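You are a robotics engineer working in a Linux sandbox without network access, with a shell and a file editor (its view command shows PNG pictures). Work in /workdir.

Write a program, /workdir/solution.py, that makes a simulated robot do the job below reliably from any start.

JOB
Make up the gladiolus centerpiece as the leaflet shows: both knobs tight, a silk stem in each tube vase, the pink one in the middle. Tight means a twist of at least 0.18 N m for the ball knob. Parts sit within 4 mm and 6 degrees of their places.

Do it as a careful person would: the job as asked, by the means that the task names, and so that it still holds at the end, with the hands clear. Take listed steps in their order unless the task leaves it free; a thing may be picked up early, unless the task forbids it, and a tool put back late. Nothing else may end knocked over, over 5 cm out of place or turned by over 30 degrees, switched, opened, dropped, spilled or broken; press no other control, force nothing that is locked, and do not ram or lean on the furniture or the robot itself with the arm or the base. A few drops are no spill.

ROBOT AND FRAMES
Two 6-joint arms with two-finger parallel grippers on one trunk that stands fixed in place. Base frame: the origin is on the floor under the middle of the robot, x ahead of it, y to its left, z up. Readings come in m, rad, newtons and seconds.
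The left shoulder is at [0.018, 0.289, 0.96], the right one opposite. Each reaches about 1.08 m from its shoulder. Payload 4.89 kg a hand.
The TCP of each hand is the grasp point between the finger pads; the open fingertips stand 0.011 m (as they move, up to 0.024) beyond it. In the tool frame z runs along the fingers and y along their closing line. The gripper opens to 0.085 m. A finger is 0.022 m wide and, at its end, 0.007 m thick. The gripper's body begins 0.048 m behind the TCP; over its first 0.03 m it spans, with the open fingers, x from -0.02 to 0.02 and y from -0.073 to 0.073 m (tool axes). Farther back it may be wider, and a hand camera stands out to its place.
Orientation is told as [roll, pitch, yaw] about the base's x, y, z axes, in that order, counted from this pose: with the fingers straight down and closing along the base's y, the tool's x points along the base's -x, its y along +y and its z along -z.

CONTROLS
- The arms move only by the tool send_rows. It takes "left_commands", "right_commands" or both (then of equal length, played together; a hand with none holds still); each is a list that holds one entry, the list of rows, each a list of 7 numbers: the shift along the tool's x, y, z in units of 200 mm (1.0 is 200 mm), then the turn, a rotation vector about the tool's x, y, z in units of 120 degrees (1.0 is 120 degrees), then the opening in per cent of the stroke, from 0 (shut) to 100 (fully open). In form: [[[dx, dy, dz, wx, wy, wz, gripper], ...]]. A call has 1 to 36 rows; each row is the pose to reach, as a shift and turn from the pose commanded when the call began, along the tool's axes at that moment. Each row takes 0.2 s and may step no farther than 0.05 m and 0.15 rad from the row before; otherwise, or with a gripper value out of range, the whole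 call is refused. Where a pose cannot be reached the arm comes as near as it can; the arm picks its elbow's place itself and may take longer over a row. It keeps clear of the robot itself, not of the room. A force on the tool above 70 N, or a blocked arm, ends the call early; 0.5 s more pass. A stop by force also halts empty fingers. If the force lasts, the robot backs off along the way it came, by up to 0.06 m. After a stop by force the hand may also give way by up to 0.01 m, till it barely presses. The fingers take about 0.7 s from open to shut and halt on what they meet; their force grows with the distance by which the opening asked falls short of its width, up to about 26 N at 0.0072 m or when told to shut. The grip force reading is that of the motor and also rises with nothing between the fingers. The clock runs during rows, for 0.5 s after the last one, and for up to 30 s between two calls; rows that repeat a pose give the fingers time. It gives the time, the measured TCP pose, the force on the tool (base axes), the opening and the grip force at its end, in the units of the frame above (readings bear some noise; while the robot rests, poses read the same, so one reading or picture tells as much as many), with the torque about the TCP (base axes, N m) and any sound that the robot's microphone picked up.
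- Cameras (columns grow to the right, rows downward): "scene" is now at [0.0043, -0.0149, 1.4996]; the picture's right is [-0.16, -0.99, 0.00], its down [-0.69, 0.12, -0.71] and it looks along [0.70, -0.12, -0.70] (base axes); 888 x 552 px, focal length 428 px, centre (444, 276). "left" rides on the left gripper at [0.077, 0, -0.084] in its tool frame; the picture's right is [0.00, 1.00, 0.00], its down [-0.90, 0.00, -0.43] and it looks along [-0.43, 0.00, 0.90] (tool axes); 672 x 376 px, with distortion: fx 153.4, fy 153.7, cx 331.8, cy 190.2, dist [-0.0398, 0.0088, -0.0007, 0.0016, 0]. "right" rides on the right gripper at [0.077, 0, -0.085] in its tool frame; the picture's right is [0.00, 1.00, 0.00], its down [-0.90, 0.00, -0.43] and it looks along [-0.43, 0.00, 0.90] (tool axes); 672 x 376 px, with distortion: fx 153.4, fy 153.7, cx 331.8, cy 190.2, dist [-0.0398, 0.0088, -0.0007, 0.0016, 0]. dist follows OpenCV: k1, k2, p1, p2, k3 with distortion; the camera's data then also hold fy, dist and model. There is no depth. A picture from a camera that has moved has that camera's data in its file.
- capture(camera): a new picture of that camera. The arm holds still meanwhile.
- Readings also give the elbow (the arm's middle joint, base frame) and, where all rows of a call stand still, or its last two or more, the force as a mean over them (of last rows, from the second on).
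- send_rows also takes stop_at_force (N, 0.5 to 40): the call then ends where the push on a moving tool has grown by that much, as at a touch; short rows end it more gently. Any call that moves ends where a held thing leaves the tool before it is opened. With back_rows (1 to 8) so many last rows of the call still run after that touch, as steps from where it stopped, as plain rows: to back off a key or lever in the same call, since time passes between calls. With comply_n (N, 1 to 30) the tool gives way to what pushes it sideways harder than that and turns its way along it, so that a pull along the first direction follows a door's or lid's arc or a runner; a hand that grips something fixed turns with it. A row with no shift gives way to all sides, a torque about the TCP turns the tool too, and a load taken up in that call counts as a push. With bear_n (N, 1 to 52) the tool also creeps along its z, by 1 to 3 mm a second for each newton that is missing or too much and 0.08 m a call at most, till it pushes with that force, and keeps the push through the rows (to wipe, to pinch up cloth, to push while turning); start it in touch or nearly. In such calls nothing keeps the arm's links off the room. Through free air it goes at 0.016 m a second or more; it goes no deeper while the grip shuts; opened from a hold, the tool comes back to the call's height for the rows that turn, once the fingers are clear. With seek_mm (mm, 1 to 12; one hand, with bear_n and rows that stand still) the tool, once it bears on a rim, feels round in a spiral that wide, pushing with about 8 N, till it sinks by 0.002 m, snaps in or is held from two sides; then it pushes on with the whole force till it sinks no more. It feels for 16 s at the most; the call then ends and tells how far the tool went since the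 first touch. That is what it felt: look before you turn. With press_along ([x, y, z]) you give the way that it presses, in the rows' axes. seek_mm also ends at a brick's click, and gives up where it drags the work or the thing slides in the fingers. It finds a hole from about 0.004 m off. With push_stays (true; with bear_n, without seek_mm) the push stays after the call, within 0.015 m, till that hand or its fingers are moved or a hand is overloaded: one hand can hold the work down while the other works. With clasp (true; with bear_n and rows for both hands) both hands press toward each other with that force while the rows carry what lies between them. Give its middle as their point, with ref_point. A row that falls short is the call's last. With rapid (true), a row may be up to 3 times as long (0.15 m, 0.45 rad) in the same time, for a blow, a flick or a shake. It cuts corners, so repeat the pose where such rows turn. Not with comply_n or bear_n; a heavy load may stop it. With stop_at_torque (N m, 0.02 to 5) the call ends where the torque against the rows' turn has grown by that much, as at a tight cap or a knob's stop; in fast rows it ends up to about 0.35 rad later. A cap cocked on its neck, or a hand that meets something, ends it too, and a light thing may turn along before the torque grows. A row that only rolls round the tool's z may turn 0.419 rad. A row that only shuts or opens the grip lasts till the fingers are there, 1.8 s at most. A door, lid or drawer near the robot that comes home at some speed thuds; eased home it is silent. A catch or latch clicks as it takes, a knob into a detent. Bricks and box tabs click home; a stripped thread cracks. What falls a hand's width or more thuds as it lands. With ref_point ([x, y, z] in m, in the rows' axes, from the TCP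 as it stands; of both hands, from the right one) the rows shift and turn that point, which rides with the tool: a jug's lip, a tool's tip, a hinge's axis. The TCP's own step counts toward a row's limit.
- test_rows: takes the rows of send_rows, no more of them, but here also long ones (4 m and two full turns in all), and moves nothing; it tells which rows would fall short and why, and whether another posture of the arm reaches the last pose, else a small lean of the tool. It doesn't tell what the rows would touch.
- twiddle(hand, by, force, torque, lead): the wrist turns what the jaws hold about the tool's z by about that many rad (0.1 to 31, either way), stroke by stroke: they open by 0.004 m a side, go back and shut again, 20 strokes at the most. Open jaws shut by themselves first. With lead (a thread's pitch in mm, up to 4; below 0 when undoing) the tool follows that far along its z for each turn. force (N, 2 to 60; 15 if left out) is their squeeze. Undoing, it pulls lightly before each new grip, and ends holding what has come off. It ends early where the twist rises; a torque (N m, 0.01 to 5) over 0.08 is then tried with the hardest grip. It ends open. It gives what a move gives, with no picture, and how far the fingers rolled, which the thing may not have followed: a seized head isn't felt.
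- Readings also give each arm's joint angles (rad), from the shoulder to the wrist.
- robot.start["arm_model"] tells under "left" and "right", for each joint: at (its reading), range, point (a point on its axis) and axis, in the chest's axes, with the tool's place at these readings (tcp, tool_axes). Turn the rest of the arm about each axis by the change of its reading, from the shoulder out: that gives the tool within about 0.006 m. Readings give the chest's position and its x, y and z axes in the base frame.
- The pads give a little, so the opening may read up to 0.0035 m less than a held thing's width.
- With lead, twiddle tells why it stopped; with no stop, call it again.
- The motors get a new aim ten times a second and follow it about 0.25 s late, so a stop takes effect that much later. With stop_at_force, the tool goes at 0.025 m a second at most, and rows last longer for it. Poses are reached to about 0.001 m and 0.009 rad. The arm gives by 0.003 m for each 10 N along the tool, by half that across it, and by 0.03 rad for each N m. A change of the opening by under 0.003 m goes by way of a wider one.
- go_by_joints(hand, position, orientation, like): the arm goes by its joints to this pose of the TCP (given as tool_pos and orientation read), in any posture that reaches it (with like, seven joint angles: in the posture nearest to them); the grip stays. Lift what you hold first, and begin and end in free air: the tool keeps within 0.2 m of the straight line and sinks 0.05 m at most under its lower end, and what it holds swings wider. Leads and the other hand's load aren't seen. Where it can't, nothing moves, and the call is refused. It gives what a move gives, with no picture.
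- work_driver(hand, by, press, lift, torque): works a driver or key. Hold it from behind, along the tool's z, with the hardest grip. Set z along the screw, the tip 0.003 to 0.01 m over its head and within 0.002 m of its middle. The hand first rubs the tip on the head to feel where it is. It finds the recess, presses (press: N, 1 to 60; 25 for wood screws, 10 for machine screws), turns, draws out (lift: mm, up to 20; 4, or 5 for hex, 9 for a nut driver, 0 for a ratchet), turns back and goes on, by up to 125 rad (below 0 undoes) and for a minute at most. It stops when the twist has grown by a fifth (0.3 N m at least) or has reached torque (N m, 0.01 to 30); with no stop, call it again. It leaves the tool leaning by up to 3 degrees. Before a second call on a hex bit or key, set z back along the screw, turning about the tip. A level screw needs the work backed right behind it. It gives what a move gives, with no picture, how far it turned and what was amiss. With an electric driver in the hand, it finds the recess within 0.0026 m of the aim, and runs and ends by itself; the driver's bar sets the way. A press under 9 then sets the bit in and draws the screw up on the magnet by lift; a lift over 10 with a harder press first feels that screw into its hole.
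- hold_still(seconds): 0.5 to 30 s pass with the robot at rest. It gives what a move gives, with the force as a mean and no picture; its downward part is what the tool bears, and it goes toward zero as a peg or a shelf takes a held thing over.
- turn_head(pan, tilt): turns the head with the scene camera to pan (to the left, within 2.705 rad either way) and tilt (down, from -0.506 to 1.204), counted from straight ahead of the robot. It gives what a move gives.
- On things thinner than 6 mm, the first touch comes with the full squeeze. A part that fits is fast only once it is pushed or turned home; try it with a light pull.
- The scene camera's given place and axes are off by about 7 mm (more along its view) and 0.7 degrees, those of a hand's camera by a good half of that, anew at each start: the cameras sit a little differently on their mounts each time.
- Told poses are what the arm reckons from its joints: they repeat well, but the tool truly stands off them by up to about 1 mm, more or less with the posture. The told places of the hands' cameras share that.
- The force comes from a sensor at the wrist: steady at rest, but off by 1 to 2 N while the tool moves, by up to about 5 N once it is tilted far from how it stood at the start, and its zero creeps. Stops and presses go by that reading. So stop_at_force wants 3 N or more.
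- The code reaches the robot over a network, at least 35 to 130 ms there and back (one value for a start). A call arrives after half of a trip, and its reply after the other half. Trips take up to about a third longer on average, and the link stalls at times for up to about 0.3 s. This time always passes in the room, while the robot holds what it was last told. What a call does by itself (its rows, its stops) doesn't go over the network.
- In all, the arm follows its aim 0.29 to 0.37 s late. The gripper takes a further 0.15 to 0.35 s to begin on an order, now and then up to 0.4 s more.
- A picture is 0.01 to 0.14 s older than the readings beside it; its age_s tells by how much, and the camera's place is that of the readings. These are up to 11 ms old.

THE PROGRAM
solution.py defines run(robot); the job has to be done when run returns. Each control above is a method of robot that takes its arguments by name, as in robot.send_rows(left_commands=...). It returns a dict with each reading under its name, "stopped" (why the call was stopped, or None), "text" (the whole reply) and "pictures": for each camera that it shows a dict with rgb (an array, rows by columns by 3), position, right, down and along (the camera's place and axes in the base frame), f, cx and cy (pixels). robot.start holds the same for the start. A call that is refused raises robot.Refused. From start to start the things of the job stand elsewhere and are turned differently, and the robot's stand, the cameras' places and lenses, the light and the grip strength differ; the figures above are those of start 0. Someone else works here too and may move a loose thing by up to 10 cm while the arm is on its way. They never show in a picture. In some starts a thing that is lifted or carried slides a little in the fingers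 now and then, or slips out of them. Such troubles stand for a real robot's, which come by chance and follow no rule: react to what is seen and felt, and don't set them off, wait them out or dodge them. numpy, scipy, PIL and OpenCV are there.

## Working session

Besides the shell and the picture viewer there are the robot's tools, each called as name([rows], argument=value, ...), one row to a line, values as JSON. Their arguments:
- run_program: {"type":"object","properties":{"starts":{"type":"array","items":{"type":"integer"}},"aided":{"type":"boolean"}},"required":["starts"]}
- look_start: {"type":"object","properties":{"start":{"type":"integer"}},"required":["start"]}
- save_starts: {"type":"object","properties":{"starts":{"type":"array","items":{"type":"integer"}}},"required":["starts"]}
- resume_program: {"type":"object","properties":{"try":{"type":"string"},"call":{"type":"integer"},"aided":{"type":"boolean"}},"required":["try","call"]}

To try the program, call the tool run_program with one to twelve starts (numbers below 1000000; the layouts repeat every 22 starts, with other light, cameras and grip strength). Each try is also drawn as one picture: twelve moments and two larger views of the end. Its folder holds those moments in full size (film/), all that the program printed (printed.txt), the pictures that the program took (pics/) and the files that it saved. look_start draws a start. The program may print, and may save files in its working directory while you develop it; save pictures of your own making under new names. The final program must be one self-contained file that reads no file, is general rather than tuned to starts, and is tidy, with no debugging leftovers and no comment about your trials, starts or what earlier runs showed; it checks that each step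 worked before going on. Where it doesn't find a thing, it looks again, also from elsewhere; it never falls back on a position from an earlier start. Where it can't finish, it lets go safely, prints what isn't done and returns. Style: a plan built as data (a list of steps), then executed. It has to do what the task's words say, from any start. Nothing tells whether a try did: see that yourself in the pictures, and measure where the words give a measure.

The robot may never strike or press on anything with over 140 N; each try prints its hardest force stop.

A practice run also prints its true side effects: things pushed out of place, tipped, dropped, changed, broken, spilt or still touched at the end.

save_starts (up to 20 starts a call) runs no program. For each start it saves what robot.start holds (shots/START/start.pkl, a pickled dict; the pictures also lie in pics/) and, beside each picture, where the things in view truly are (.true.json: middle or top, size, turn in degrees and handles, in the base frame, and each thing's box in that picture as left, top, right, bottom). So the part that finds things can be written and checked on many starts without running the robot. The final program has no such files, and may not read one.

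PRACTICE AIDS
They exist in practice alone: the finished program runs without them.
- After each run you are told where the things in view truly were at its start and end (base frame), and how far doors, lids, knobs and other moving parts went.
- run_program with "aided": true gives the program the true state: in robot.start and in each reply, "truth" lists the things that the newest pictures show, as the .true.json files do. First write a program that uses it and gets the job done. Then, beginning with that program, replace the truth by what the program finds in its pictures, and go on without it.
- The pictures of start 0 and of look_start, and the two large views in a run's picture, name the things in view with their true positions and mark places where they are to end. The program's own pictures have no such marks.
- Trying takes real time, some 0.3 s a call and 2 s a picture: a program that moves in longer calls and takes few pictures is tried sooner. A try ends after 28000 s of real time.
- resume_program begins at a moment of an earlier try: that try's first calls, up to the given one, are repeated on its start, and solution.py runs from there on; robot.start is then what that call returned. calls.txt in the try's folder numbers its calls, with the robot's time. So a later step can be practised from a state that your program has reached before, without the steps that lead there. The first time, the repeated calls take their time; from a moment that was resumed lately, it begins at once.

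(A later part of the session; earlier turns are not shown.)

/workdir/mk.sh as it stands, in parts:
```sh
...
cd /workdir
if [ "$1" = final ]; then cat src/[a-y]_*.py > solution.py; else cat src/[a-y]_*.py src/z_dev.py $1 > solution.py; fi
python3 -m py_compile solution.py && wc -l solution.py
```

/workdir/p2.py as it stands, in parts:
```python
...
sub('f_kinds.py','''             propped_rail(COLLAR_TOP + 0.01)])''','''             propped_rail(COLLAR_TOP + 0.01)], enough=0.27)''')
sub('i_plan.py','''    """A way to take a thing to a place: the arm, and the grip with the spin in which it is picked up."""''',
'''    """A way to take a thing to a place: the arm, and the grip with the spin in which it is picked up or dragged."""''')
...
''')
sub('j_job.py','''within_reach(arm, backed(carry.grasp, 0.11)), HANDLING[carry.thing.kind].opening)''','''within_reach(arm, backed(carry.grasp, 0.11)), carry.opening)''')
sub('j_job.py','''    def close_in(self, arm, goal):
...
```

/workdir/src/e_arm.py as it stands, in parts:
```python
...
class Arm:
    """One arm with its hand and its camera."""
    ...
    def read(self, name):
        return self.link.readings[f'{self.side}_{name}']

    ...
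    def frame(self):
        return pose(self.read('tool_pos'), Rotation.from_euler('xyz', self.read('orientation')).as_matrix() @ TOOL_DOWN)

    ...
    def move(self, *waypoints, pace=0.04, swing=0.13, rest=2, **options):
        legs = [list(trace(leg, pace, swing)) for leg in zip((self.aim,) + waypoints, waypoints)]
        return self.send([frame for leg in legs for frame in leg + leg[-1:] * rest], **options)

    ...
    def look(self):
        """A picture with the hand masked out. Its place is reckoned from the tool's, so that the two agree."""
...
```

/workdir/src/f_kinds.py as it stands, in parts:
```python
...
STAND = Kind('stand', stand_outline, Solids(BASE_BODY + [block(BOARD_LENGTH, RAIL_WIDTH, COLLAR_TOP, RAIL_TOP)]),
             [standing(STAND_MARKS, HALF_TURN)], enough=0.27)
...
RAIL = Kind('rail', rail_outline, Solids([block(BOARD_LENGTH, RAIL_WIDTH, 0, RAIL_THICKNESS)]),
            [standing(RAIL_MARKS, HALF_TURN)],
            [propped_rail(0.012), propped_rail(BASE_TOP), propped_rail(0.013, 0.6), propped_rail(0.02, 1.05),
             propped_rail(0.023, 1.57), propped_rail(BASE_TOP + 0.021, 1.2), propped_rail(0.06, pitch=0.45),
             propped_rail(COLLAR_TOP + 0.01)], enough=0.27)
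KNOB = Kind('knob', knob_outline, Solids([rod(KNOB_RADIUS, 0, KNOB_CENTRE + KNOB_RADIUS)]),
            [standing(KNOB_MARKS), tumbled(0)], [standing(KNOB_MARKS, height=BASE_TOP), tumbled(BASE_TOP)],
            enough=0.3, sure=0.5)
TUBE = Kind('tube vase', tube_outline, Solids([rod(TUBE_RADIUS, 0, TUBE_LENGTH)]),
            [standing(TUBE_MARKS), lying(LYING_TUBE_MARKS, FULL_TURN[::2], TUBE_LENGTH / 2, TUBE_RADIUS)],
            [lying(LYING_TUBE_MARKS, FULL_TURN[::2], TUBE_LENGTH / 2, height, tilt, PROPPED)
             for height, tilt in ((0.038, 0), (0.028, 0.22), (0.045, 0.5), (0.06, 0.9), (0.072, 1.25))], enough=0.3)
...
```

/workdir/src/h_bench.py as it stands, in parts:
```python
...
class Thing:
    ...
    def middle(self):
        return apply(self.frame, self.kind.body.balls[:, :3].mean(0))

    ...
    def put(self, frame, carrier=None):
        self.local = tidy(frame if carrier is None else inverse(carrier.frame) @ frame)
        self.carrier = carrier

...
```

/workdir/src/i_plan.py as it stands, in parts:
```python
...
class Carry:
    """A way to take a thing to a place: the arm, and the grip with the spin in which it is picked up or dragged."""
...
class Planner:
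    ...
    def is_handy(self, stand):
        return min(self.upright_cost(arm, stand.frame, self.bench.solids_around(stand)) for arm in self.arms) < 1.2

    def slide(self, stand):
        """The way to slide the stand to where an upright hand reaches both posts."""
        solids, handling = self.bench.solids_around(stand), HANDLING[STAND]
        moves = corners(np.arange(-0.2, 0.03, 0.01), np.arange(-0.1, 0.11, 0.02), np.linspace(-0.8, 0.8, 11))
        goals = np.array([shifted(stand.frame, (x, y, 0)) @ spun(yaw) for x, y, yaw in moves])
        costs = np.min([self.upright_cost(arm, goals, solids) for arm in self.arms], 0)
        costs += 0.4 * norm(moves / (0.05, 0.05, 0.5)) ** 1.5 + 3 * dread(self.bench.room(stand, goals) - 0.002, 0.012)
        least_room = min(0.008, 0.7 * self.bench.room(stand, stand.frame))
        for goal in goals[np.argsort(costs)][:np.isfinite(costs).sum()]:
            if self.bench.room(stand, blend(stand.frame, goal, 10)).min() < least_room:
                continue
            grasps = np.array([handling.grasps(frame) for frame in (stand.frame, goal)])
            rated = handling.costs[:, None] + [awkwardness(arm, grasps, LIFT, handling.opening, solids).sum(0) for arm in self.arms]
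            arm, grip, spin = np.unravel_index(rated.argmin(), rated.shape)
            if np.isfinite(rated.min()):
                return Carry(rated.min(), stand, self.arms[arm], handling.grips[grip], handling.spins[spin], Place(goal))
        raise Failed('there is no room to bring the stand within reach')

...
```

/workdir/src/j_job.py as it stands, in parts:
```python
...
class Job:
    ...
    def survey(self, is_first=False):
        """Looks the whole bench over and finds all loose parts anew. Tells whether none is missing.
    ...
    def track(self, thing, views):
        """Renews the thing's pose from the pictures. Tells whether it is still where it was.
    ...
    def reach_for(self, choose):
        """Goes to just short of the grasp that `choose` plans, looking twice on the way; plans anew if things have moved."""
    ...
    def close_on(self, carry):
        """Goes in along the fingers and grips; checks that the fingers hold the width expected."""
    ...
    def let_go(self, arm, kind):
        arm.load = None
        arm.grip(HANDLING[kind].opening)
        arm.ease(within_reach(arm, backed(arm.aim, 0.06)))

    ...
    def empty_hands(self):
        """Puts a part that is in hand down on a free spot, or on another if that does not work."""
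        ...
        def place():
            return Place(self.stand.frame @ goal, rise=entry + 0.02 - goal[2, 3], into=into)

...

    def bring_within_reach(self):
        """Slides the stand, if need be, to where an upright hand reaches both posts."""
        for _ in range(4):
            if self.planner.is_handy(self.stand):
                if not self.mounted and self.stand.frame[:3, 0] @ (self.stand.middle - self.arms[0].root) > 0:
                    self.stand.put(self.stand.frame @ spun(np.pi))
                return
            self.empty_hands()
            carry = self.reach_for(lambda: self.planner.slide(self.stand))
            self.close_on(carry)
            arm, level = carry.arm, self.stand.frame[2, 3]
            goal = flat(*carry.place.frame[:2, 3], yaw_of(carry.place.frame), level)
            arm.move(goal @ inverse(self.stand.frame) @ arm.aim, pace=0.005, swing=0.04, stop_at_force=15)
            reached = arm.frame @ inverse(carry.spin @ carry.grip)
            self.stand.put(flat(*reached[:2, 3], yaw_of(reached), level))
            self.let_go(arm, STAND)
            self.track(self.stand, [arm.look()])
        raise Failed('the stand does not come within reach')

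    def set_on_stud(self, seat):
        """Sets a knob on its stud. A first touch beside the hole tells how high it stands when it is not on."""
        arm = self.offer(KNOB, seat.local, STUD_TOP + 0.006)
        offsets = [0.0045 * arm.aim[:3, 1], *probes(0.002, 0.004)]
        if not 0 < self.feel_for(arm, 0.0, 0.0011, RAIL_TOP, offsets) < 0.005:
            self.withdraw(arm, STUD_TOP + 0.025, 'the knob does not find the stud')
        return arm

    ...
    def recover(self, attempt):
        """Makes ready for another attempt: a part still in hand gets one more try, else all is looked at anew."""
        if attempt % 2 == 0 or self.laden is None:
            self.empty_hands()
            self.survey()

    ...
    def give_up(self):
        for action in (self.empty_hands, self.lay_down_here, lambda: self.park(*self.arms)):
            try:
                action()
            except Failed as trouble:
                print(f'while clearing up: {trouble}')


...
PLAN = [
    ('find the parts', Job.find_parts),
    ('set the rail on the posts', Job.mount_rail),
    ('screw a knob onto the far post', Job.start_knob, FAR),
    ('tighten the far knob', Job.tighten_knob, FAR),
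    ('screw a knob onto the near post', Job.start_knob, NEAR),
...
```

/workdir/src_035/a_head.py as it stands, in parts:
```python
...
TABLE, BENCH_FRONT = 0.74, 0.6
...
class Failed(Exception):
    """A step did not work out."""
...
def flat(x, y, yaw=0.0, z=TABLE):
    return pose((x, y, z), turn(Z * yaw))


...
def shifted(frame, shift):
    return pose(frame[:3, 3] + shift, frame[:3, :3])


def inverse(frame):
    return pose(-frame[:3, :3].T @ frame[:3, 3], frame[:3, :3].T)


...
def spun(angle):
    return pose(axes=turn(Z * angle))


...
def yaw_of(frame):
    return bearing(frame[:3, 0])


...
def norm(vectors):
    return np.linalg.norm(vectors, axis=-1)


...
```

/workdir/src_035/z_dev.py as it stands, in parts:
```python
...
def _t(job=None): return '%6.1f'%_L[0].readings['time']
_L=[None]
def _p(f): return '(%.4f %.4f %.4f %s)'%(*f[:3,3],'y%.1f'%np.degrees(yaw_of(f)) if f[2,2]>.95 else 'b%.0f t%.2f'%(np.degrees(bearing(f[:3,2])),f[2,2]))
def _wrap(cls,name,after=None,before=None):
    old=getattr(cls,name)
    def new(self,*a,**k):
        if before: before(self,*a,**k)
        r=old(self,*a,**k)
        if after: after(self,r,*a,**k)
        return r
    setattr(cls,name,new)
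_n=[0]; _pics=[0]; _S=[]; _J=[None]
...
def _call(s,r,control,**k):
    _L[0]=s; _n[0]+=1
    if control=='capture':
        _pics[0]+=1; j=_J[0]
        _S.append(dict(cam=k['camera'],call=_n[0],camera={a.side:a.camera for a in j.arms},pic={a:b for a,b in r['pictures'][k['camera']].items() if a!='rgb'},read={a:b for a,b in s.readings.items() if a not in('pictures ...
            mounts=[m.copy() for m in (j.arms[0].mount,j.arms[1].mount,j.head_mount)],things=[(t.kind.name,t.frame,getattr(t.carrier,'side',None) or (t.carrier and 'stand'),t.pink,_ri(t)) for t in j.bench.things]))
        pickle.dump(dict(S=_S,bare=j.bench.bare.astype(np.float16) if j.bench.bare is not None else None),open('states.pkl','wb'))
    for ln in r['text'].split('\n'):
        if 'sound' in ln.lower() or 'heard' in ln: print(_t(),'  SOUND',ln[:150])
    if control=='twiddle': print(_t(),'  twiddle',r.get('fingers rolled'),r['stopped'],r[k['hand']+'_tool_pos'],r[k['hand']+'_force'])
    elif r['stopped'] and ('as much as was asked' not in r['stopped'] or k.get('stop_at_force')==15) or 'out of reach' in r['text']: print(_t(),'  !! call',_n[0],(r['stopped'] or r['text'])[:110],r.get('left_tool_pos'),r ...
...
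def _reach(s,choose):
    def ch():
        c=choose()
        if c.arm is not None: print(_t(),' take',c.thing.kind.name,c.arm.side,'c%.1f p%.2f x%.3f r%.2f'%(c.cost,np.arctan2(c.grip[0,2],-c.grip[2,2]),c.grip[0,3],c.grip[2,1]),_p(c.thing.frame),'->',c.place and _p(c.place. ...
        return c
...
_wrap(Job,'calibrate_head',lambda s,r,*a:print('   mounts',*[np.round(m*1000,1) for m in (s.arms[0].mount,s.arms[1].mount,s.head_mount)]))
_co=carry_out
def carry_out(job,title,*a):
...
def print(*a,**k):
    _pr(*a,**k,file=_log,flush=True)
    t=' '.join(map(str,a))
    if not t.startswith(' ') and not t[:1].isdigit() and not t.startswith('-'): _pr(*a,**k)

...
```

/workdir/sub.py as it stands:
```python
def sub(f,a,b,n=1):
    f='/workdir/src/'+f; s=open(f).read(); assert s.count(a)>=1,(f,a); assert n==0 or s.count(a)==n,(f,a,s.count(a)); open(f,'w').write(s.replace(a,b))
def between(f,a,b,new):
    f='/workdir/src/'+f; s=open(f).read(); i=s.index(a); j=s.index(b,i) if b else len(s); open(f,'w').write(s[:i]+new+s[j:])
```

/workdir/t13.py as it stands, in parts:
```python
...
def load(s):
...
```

```bash
cd /workdir; python3 - <<'EOF'
from sub import *
sub('i_plan.py','''        raise Failed('there is no room to bring the stand within reach')''','''        return Carry(np.inf, stand)''')
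between('j_job.py','    def bring_within_reach(self):','    def set_on_stud','''    def bring_within_reach(self):
        """Slides the stand, if need be and if there is room, to where an upright hand reaches both posts."""
        for _ in range(4):
            if self.planner.is_handy(self.stand) or self.planner.slide(self.stand).arm is None:
                break
            self.empty_hands()
            carry = self.reach_for(lambda: self.planner.slide(self.stand))
            self.close_on(carry)
            arm, level = carry.arm, self.stand.frame[2, 3]
            goal = flat(*carry.place.frame[:2, 3], yaw_of(carry.place.frame), level)
            arm.move(goal @ inverse(self.stand.frame) @ arm.aim, pace=0.005, swing=0.04, stop_at_force=15)
            reached = arm.frame @ inverse(carry.spin @ carry.grip)
            self.stand.put(flat(*reached[:2, 3], yaw_of(reached), level))
            self.let_go(arm, STAND)
            self.track(self.stand, [arm.look()])
        if not self.mounted and self.stand.frame[:3, 0] @ (self.stand.middle - self.arms[0].root) > 0:
            self.stand.put(self.stand.frame @ spun(np.pi))

''')
s=open('src/z_dev.py').read()
s=s.replace("print(_t(),' take',","print(_t(),' DRAG' if c.is_drag else ' take',")
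s=s.replace("_co=carry_out","_wrap(Job,'drag',lambda s,r,c:print(_t(),'  dragged',_p(c.arm.frame),'call',_n[0]))\n_co=carry_out")
s=s.replace("    if control=='twiddle':","    if 'bear_n' in k: print(_t(),'  bear',r['stopped'],r.get('left_tool_pos'),r.get('right_tool_pos'),r.get('left_force'),r.get('right_force'))\n    if control=='twiddle':")
open('src/z_dev.py','w').write(s)
EOF
cat > x_stress.py <<'EOF'

# ---- dev only: forced drops
_R=[None]; _todo={}; _due=[None]
_send=Arm.send
def _drop(arm):
    t=arm.load; print(_t(),' FORCED DROP',t.kind.name,np.round(t.middle,3),'call',_n[0]); _todo[t.kind]-=1; _due[0]=None
    arm.load=None; _send(arm,[arm.aim]*3,min(.085,arm.width+.008)); _send(arm,[arm.aim]*2,0.0)
    raise Failed(f'the {t.kind.name} was dropped on purpose')
def _ssend(arm,frames,opening=None,**o):
    if arm.load is not None and _due[0] is not None and arm.load.middle[2]-TABLE>0.04:
        k=int((_due[0]-arm.link.readings['time'])/.2)
        if k<len(frames):
            if k>0: _send(arm,frames[:k],opening,**o)
            if arm.load is not None: _drop(arm)
    return _send(arm,frames,opening,**o)
Arm.send=_ssend
def _took(s,arm,carry):
    k=carry.thing.kind; _due[0]=None
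    if _todo.get(k,0)>0 and not (k is RAIL and _todo[k]==1): _due[0]=s.link.readings['time']+_R[0].uniform(3,15)
_wrap(Job,'take',_took)
_ci=Job.close_in
def _close(s,arm,goal):
    if arm.load is not None and arm.load.kind is RAIL and _todo[RAIL]==1 and norm((goal-s.stand.frame)[:2,3])<.1:
        r=_R[0]; d=s.stand.frame[:3,:3]@(r.uniform(-.02,.02),r.choice([-1,1])*r.uniform(.004,.035),r.uniform(0,.02))
        arm.move(shifted(arm.aim,d)@spun(r.normal(0,.08))); _drop(arm)
    return _ci(s,arm,goal)
Job.close_in=_close
def run(robot):
    import traceback
    _R[0]=np.random.default_rng(int(np.asarray(robot.start['pictures']['scene']['rgb'],int).sum()))
    _todo.update({RAIL:1+int(_R[0].random()<.3),KNOB:2,TUBE:2})
    job=Job(robot); _L[0]=job.link; _J[0]=job
    try:
        for step in [PLAN[0],PLAN[1],PLAN[2],PLAN[6],PLAN[7]]:
            title,action,*args=step; print(_t(),'STEP',title,'call',_n[0]); ok=False; missing=0
            for attempt in range(10):
                try:
                    if attempt and action is not Job.find_parts: job.recover(attempt)
                    action(job,*args); ok=True; break
                except (Failed,ValueError) as e:
                    print(f'{title}: {e}'); missing+='no such' in str(e) or 'no hand' in str(e)
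                    if missing>1: break
            if not ok:
                print('GAVE UP',title)
                if action is Job.mount_rail: break
        job.give_up(); job.filling=None; print('all found at the end:',job.survey())
    except Exception: print('CRASH',traceback.format_exc()[-700:])
    print('end t%.0f cpu %.0f calls %d pics %d'%(_L[0].readings['time'],_time.process_time(),_n[0],_pics[0]))
EOF
./mk.sh x_stress.py; cp -r src src_036
```

```text
2164 solution.py
```

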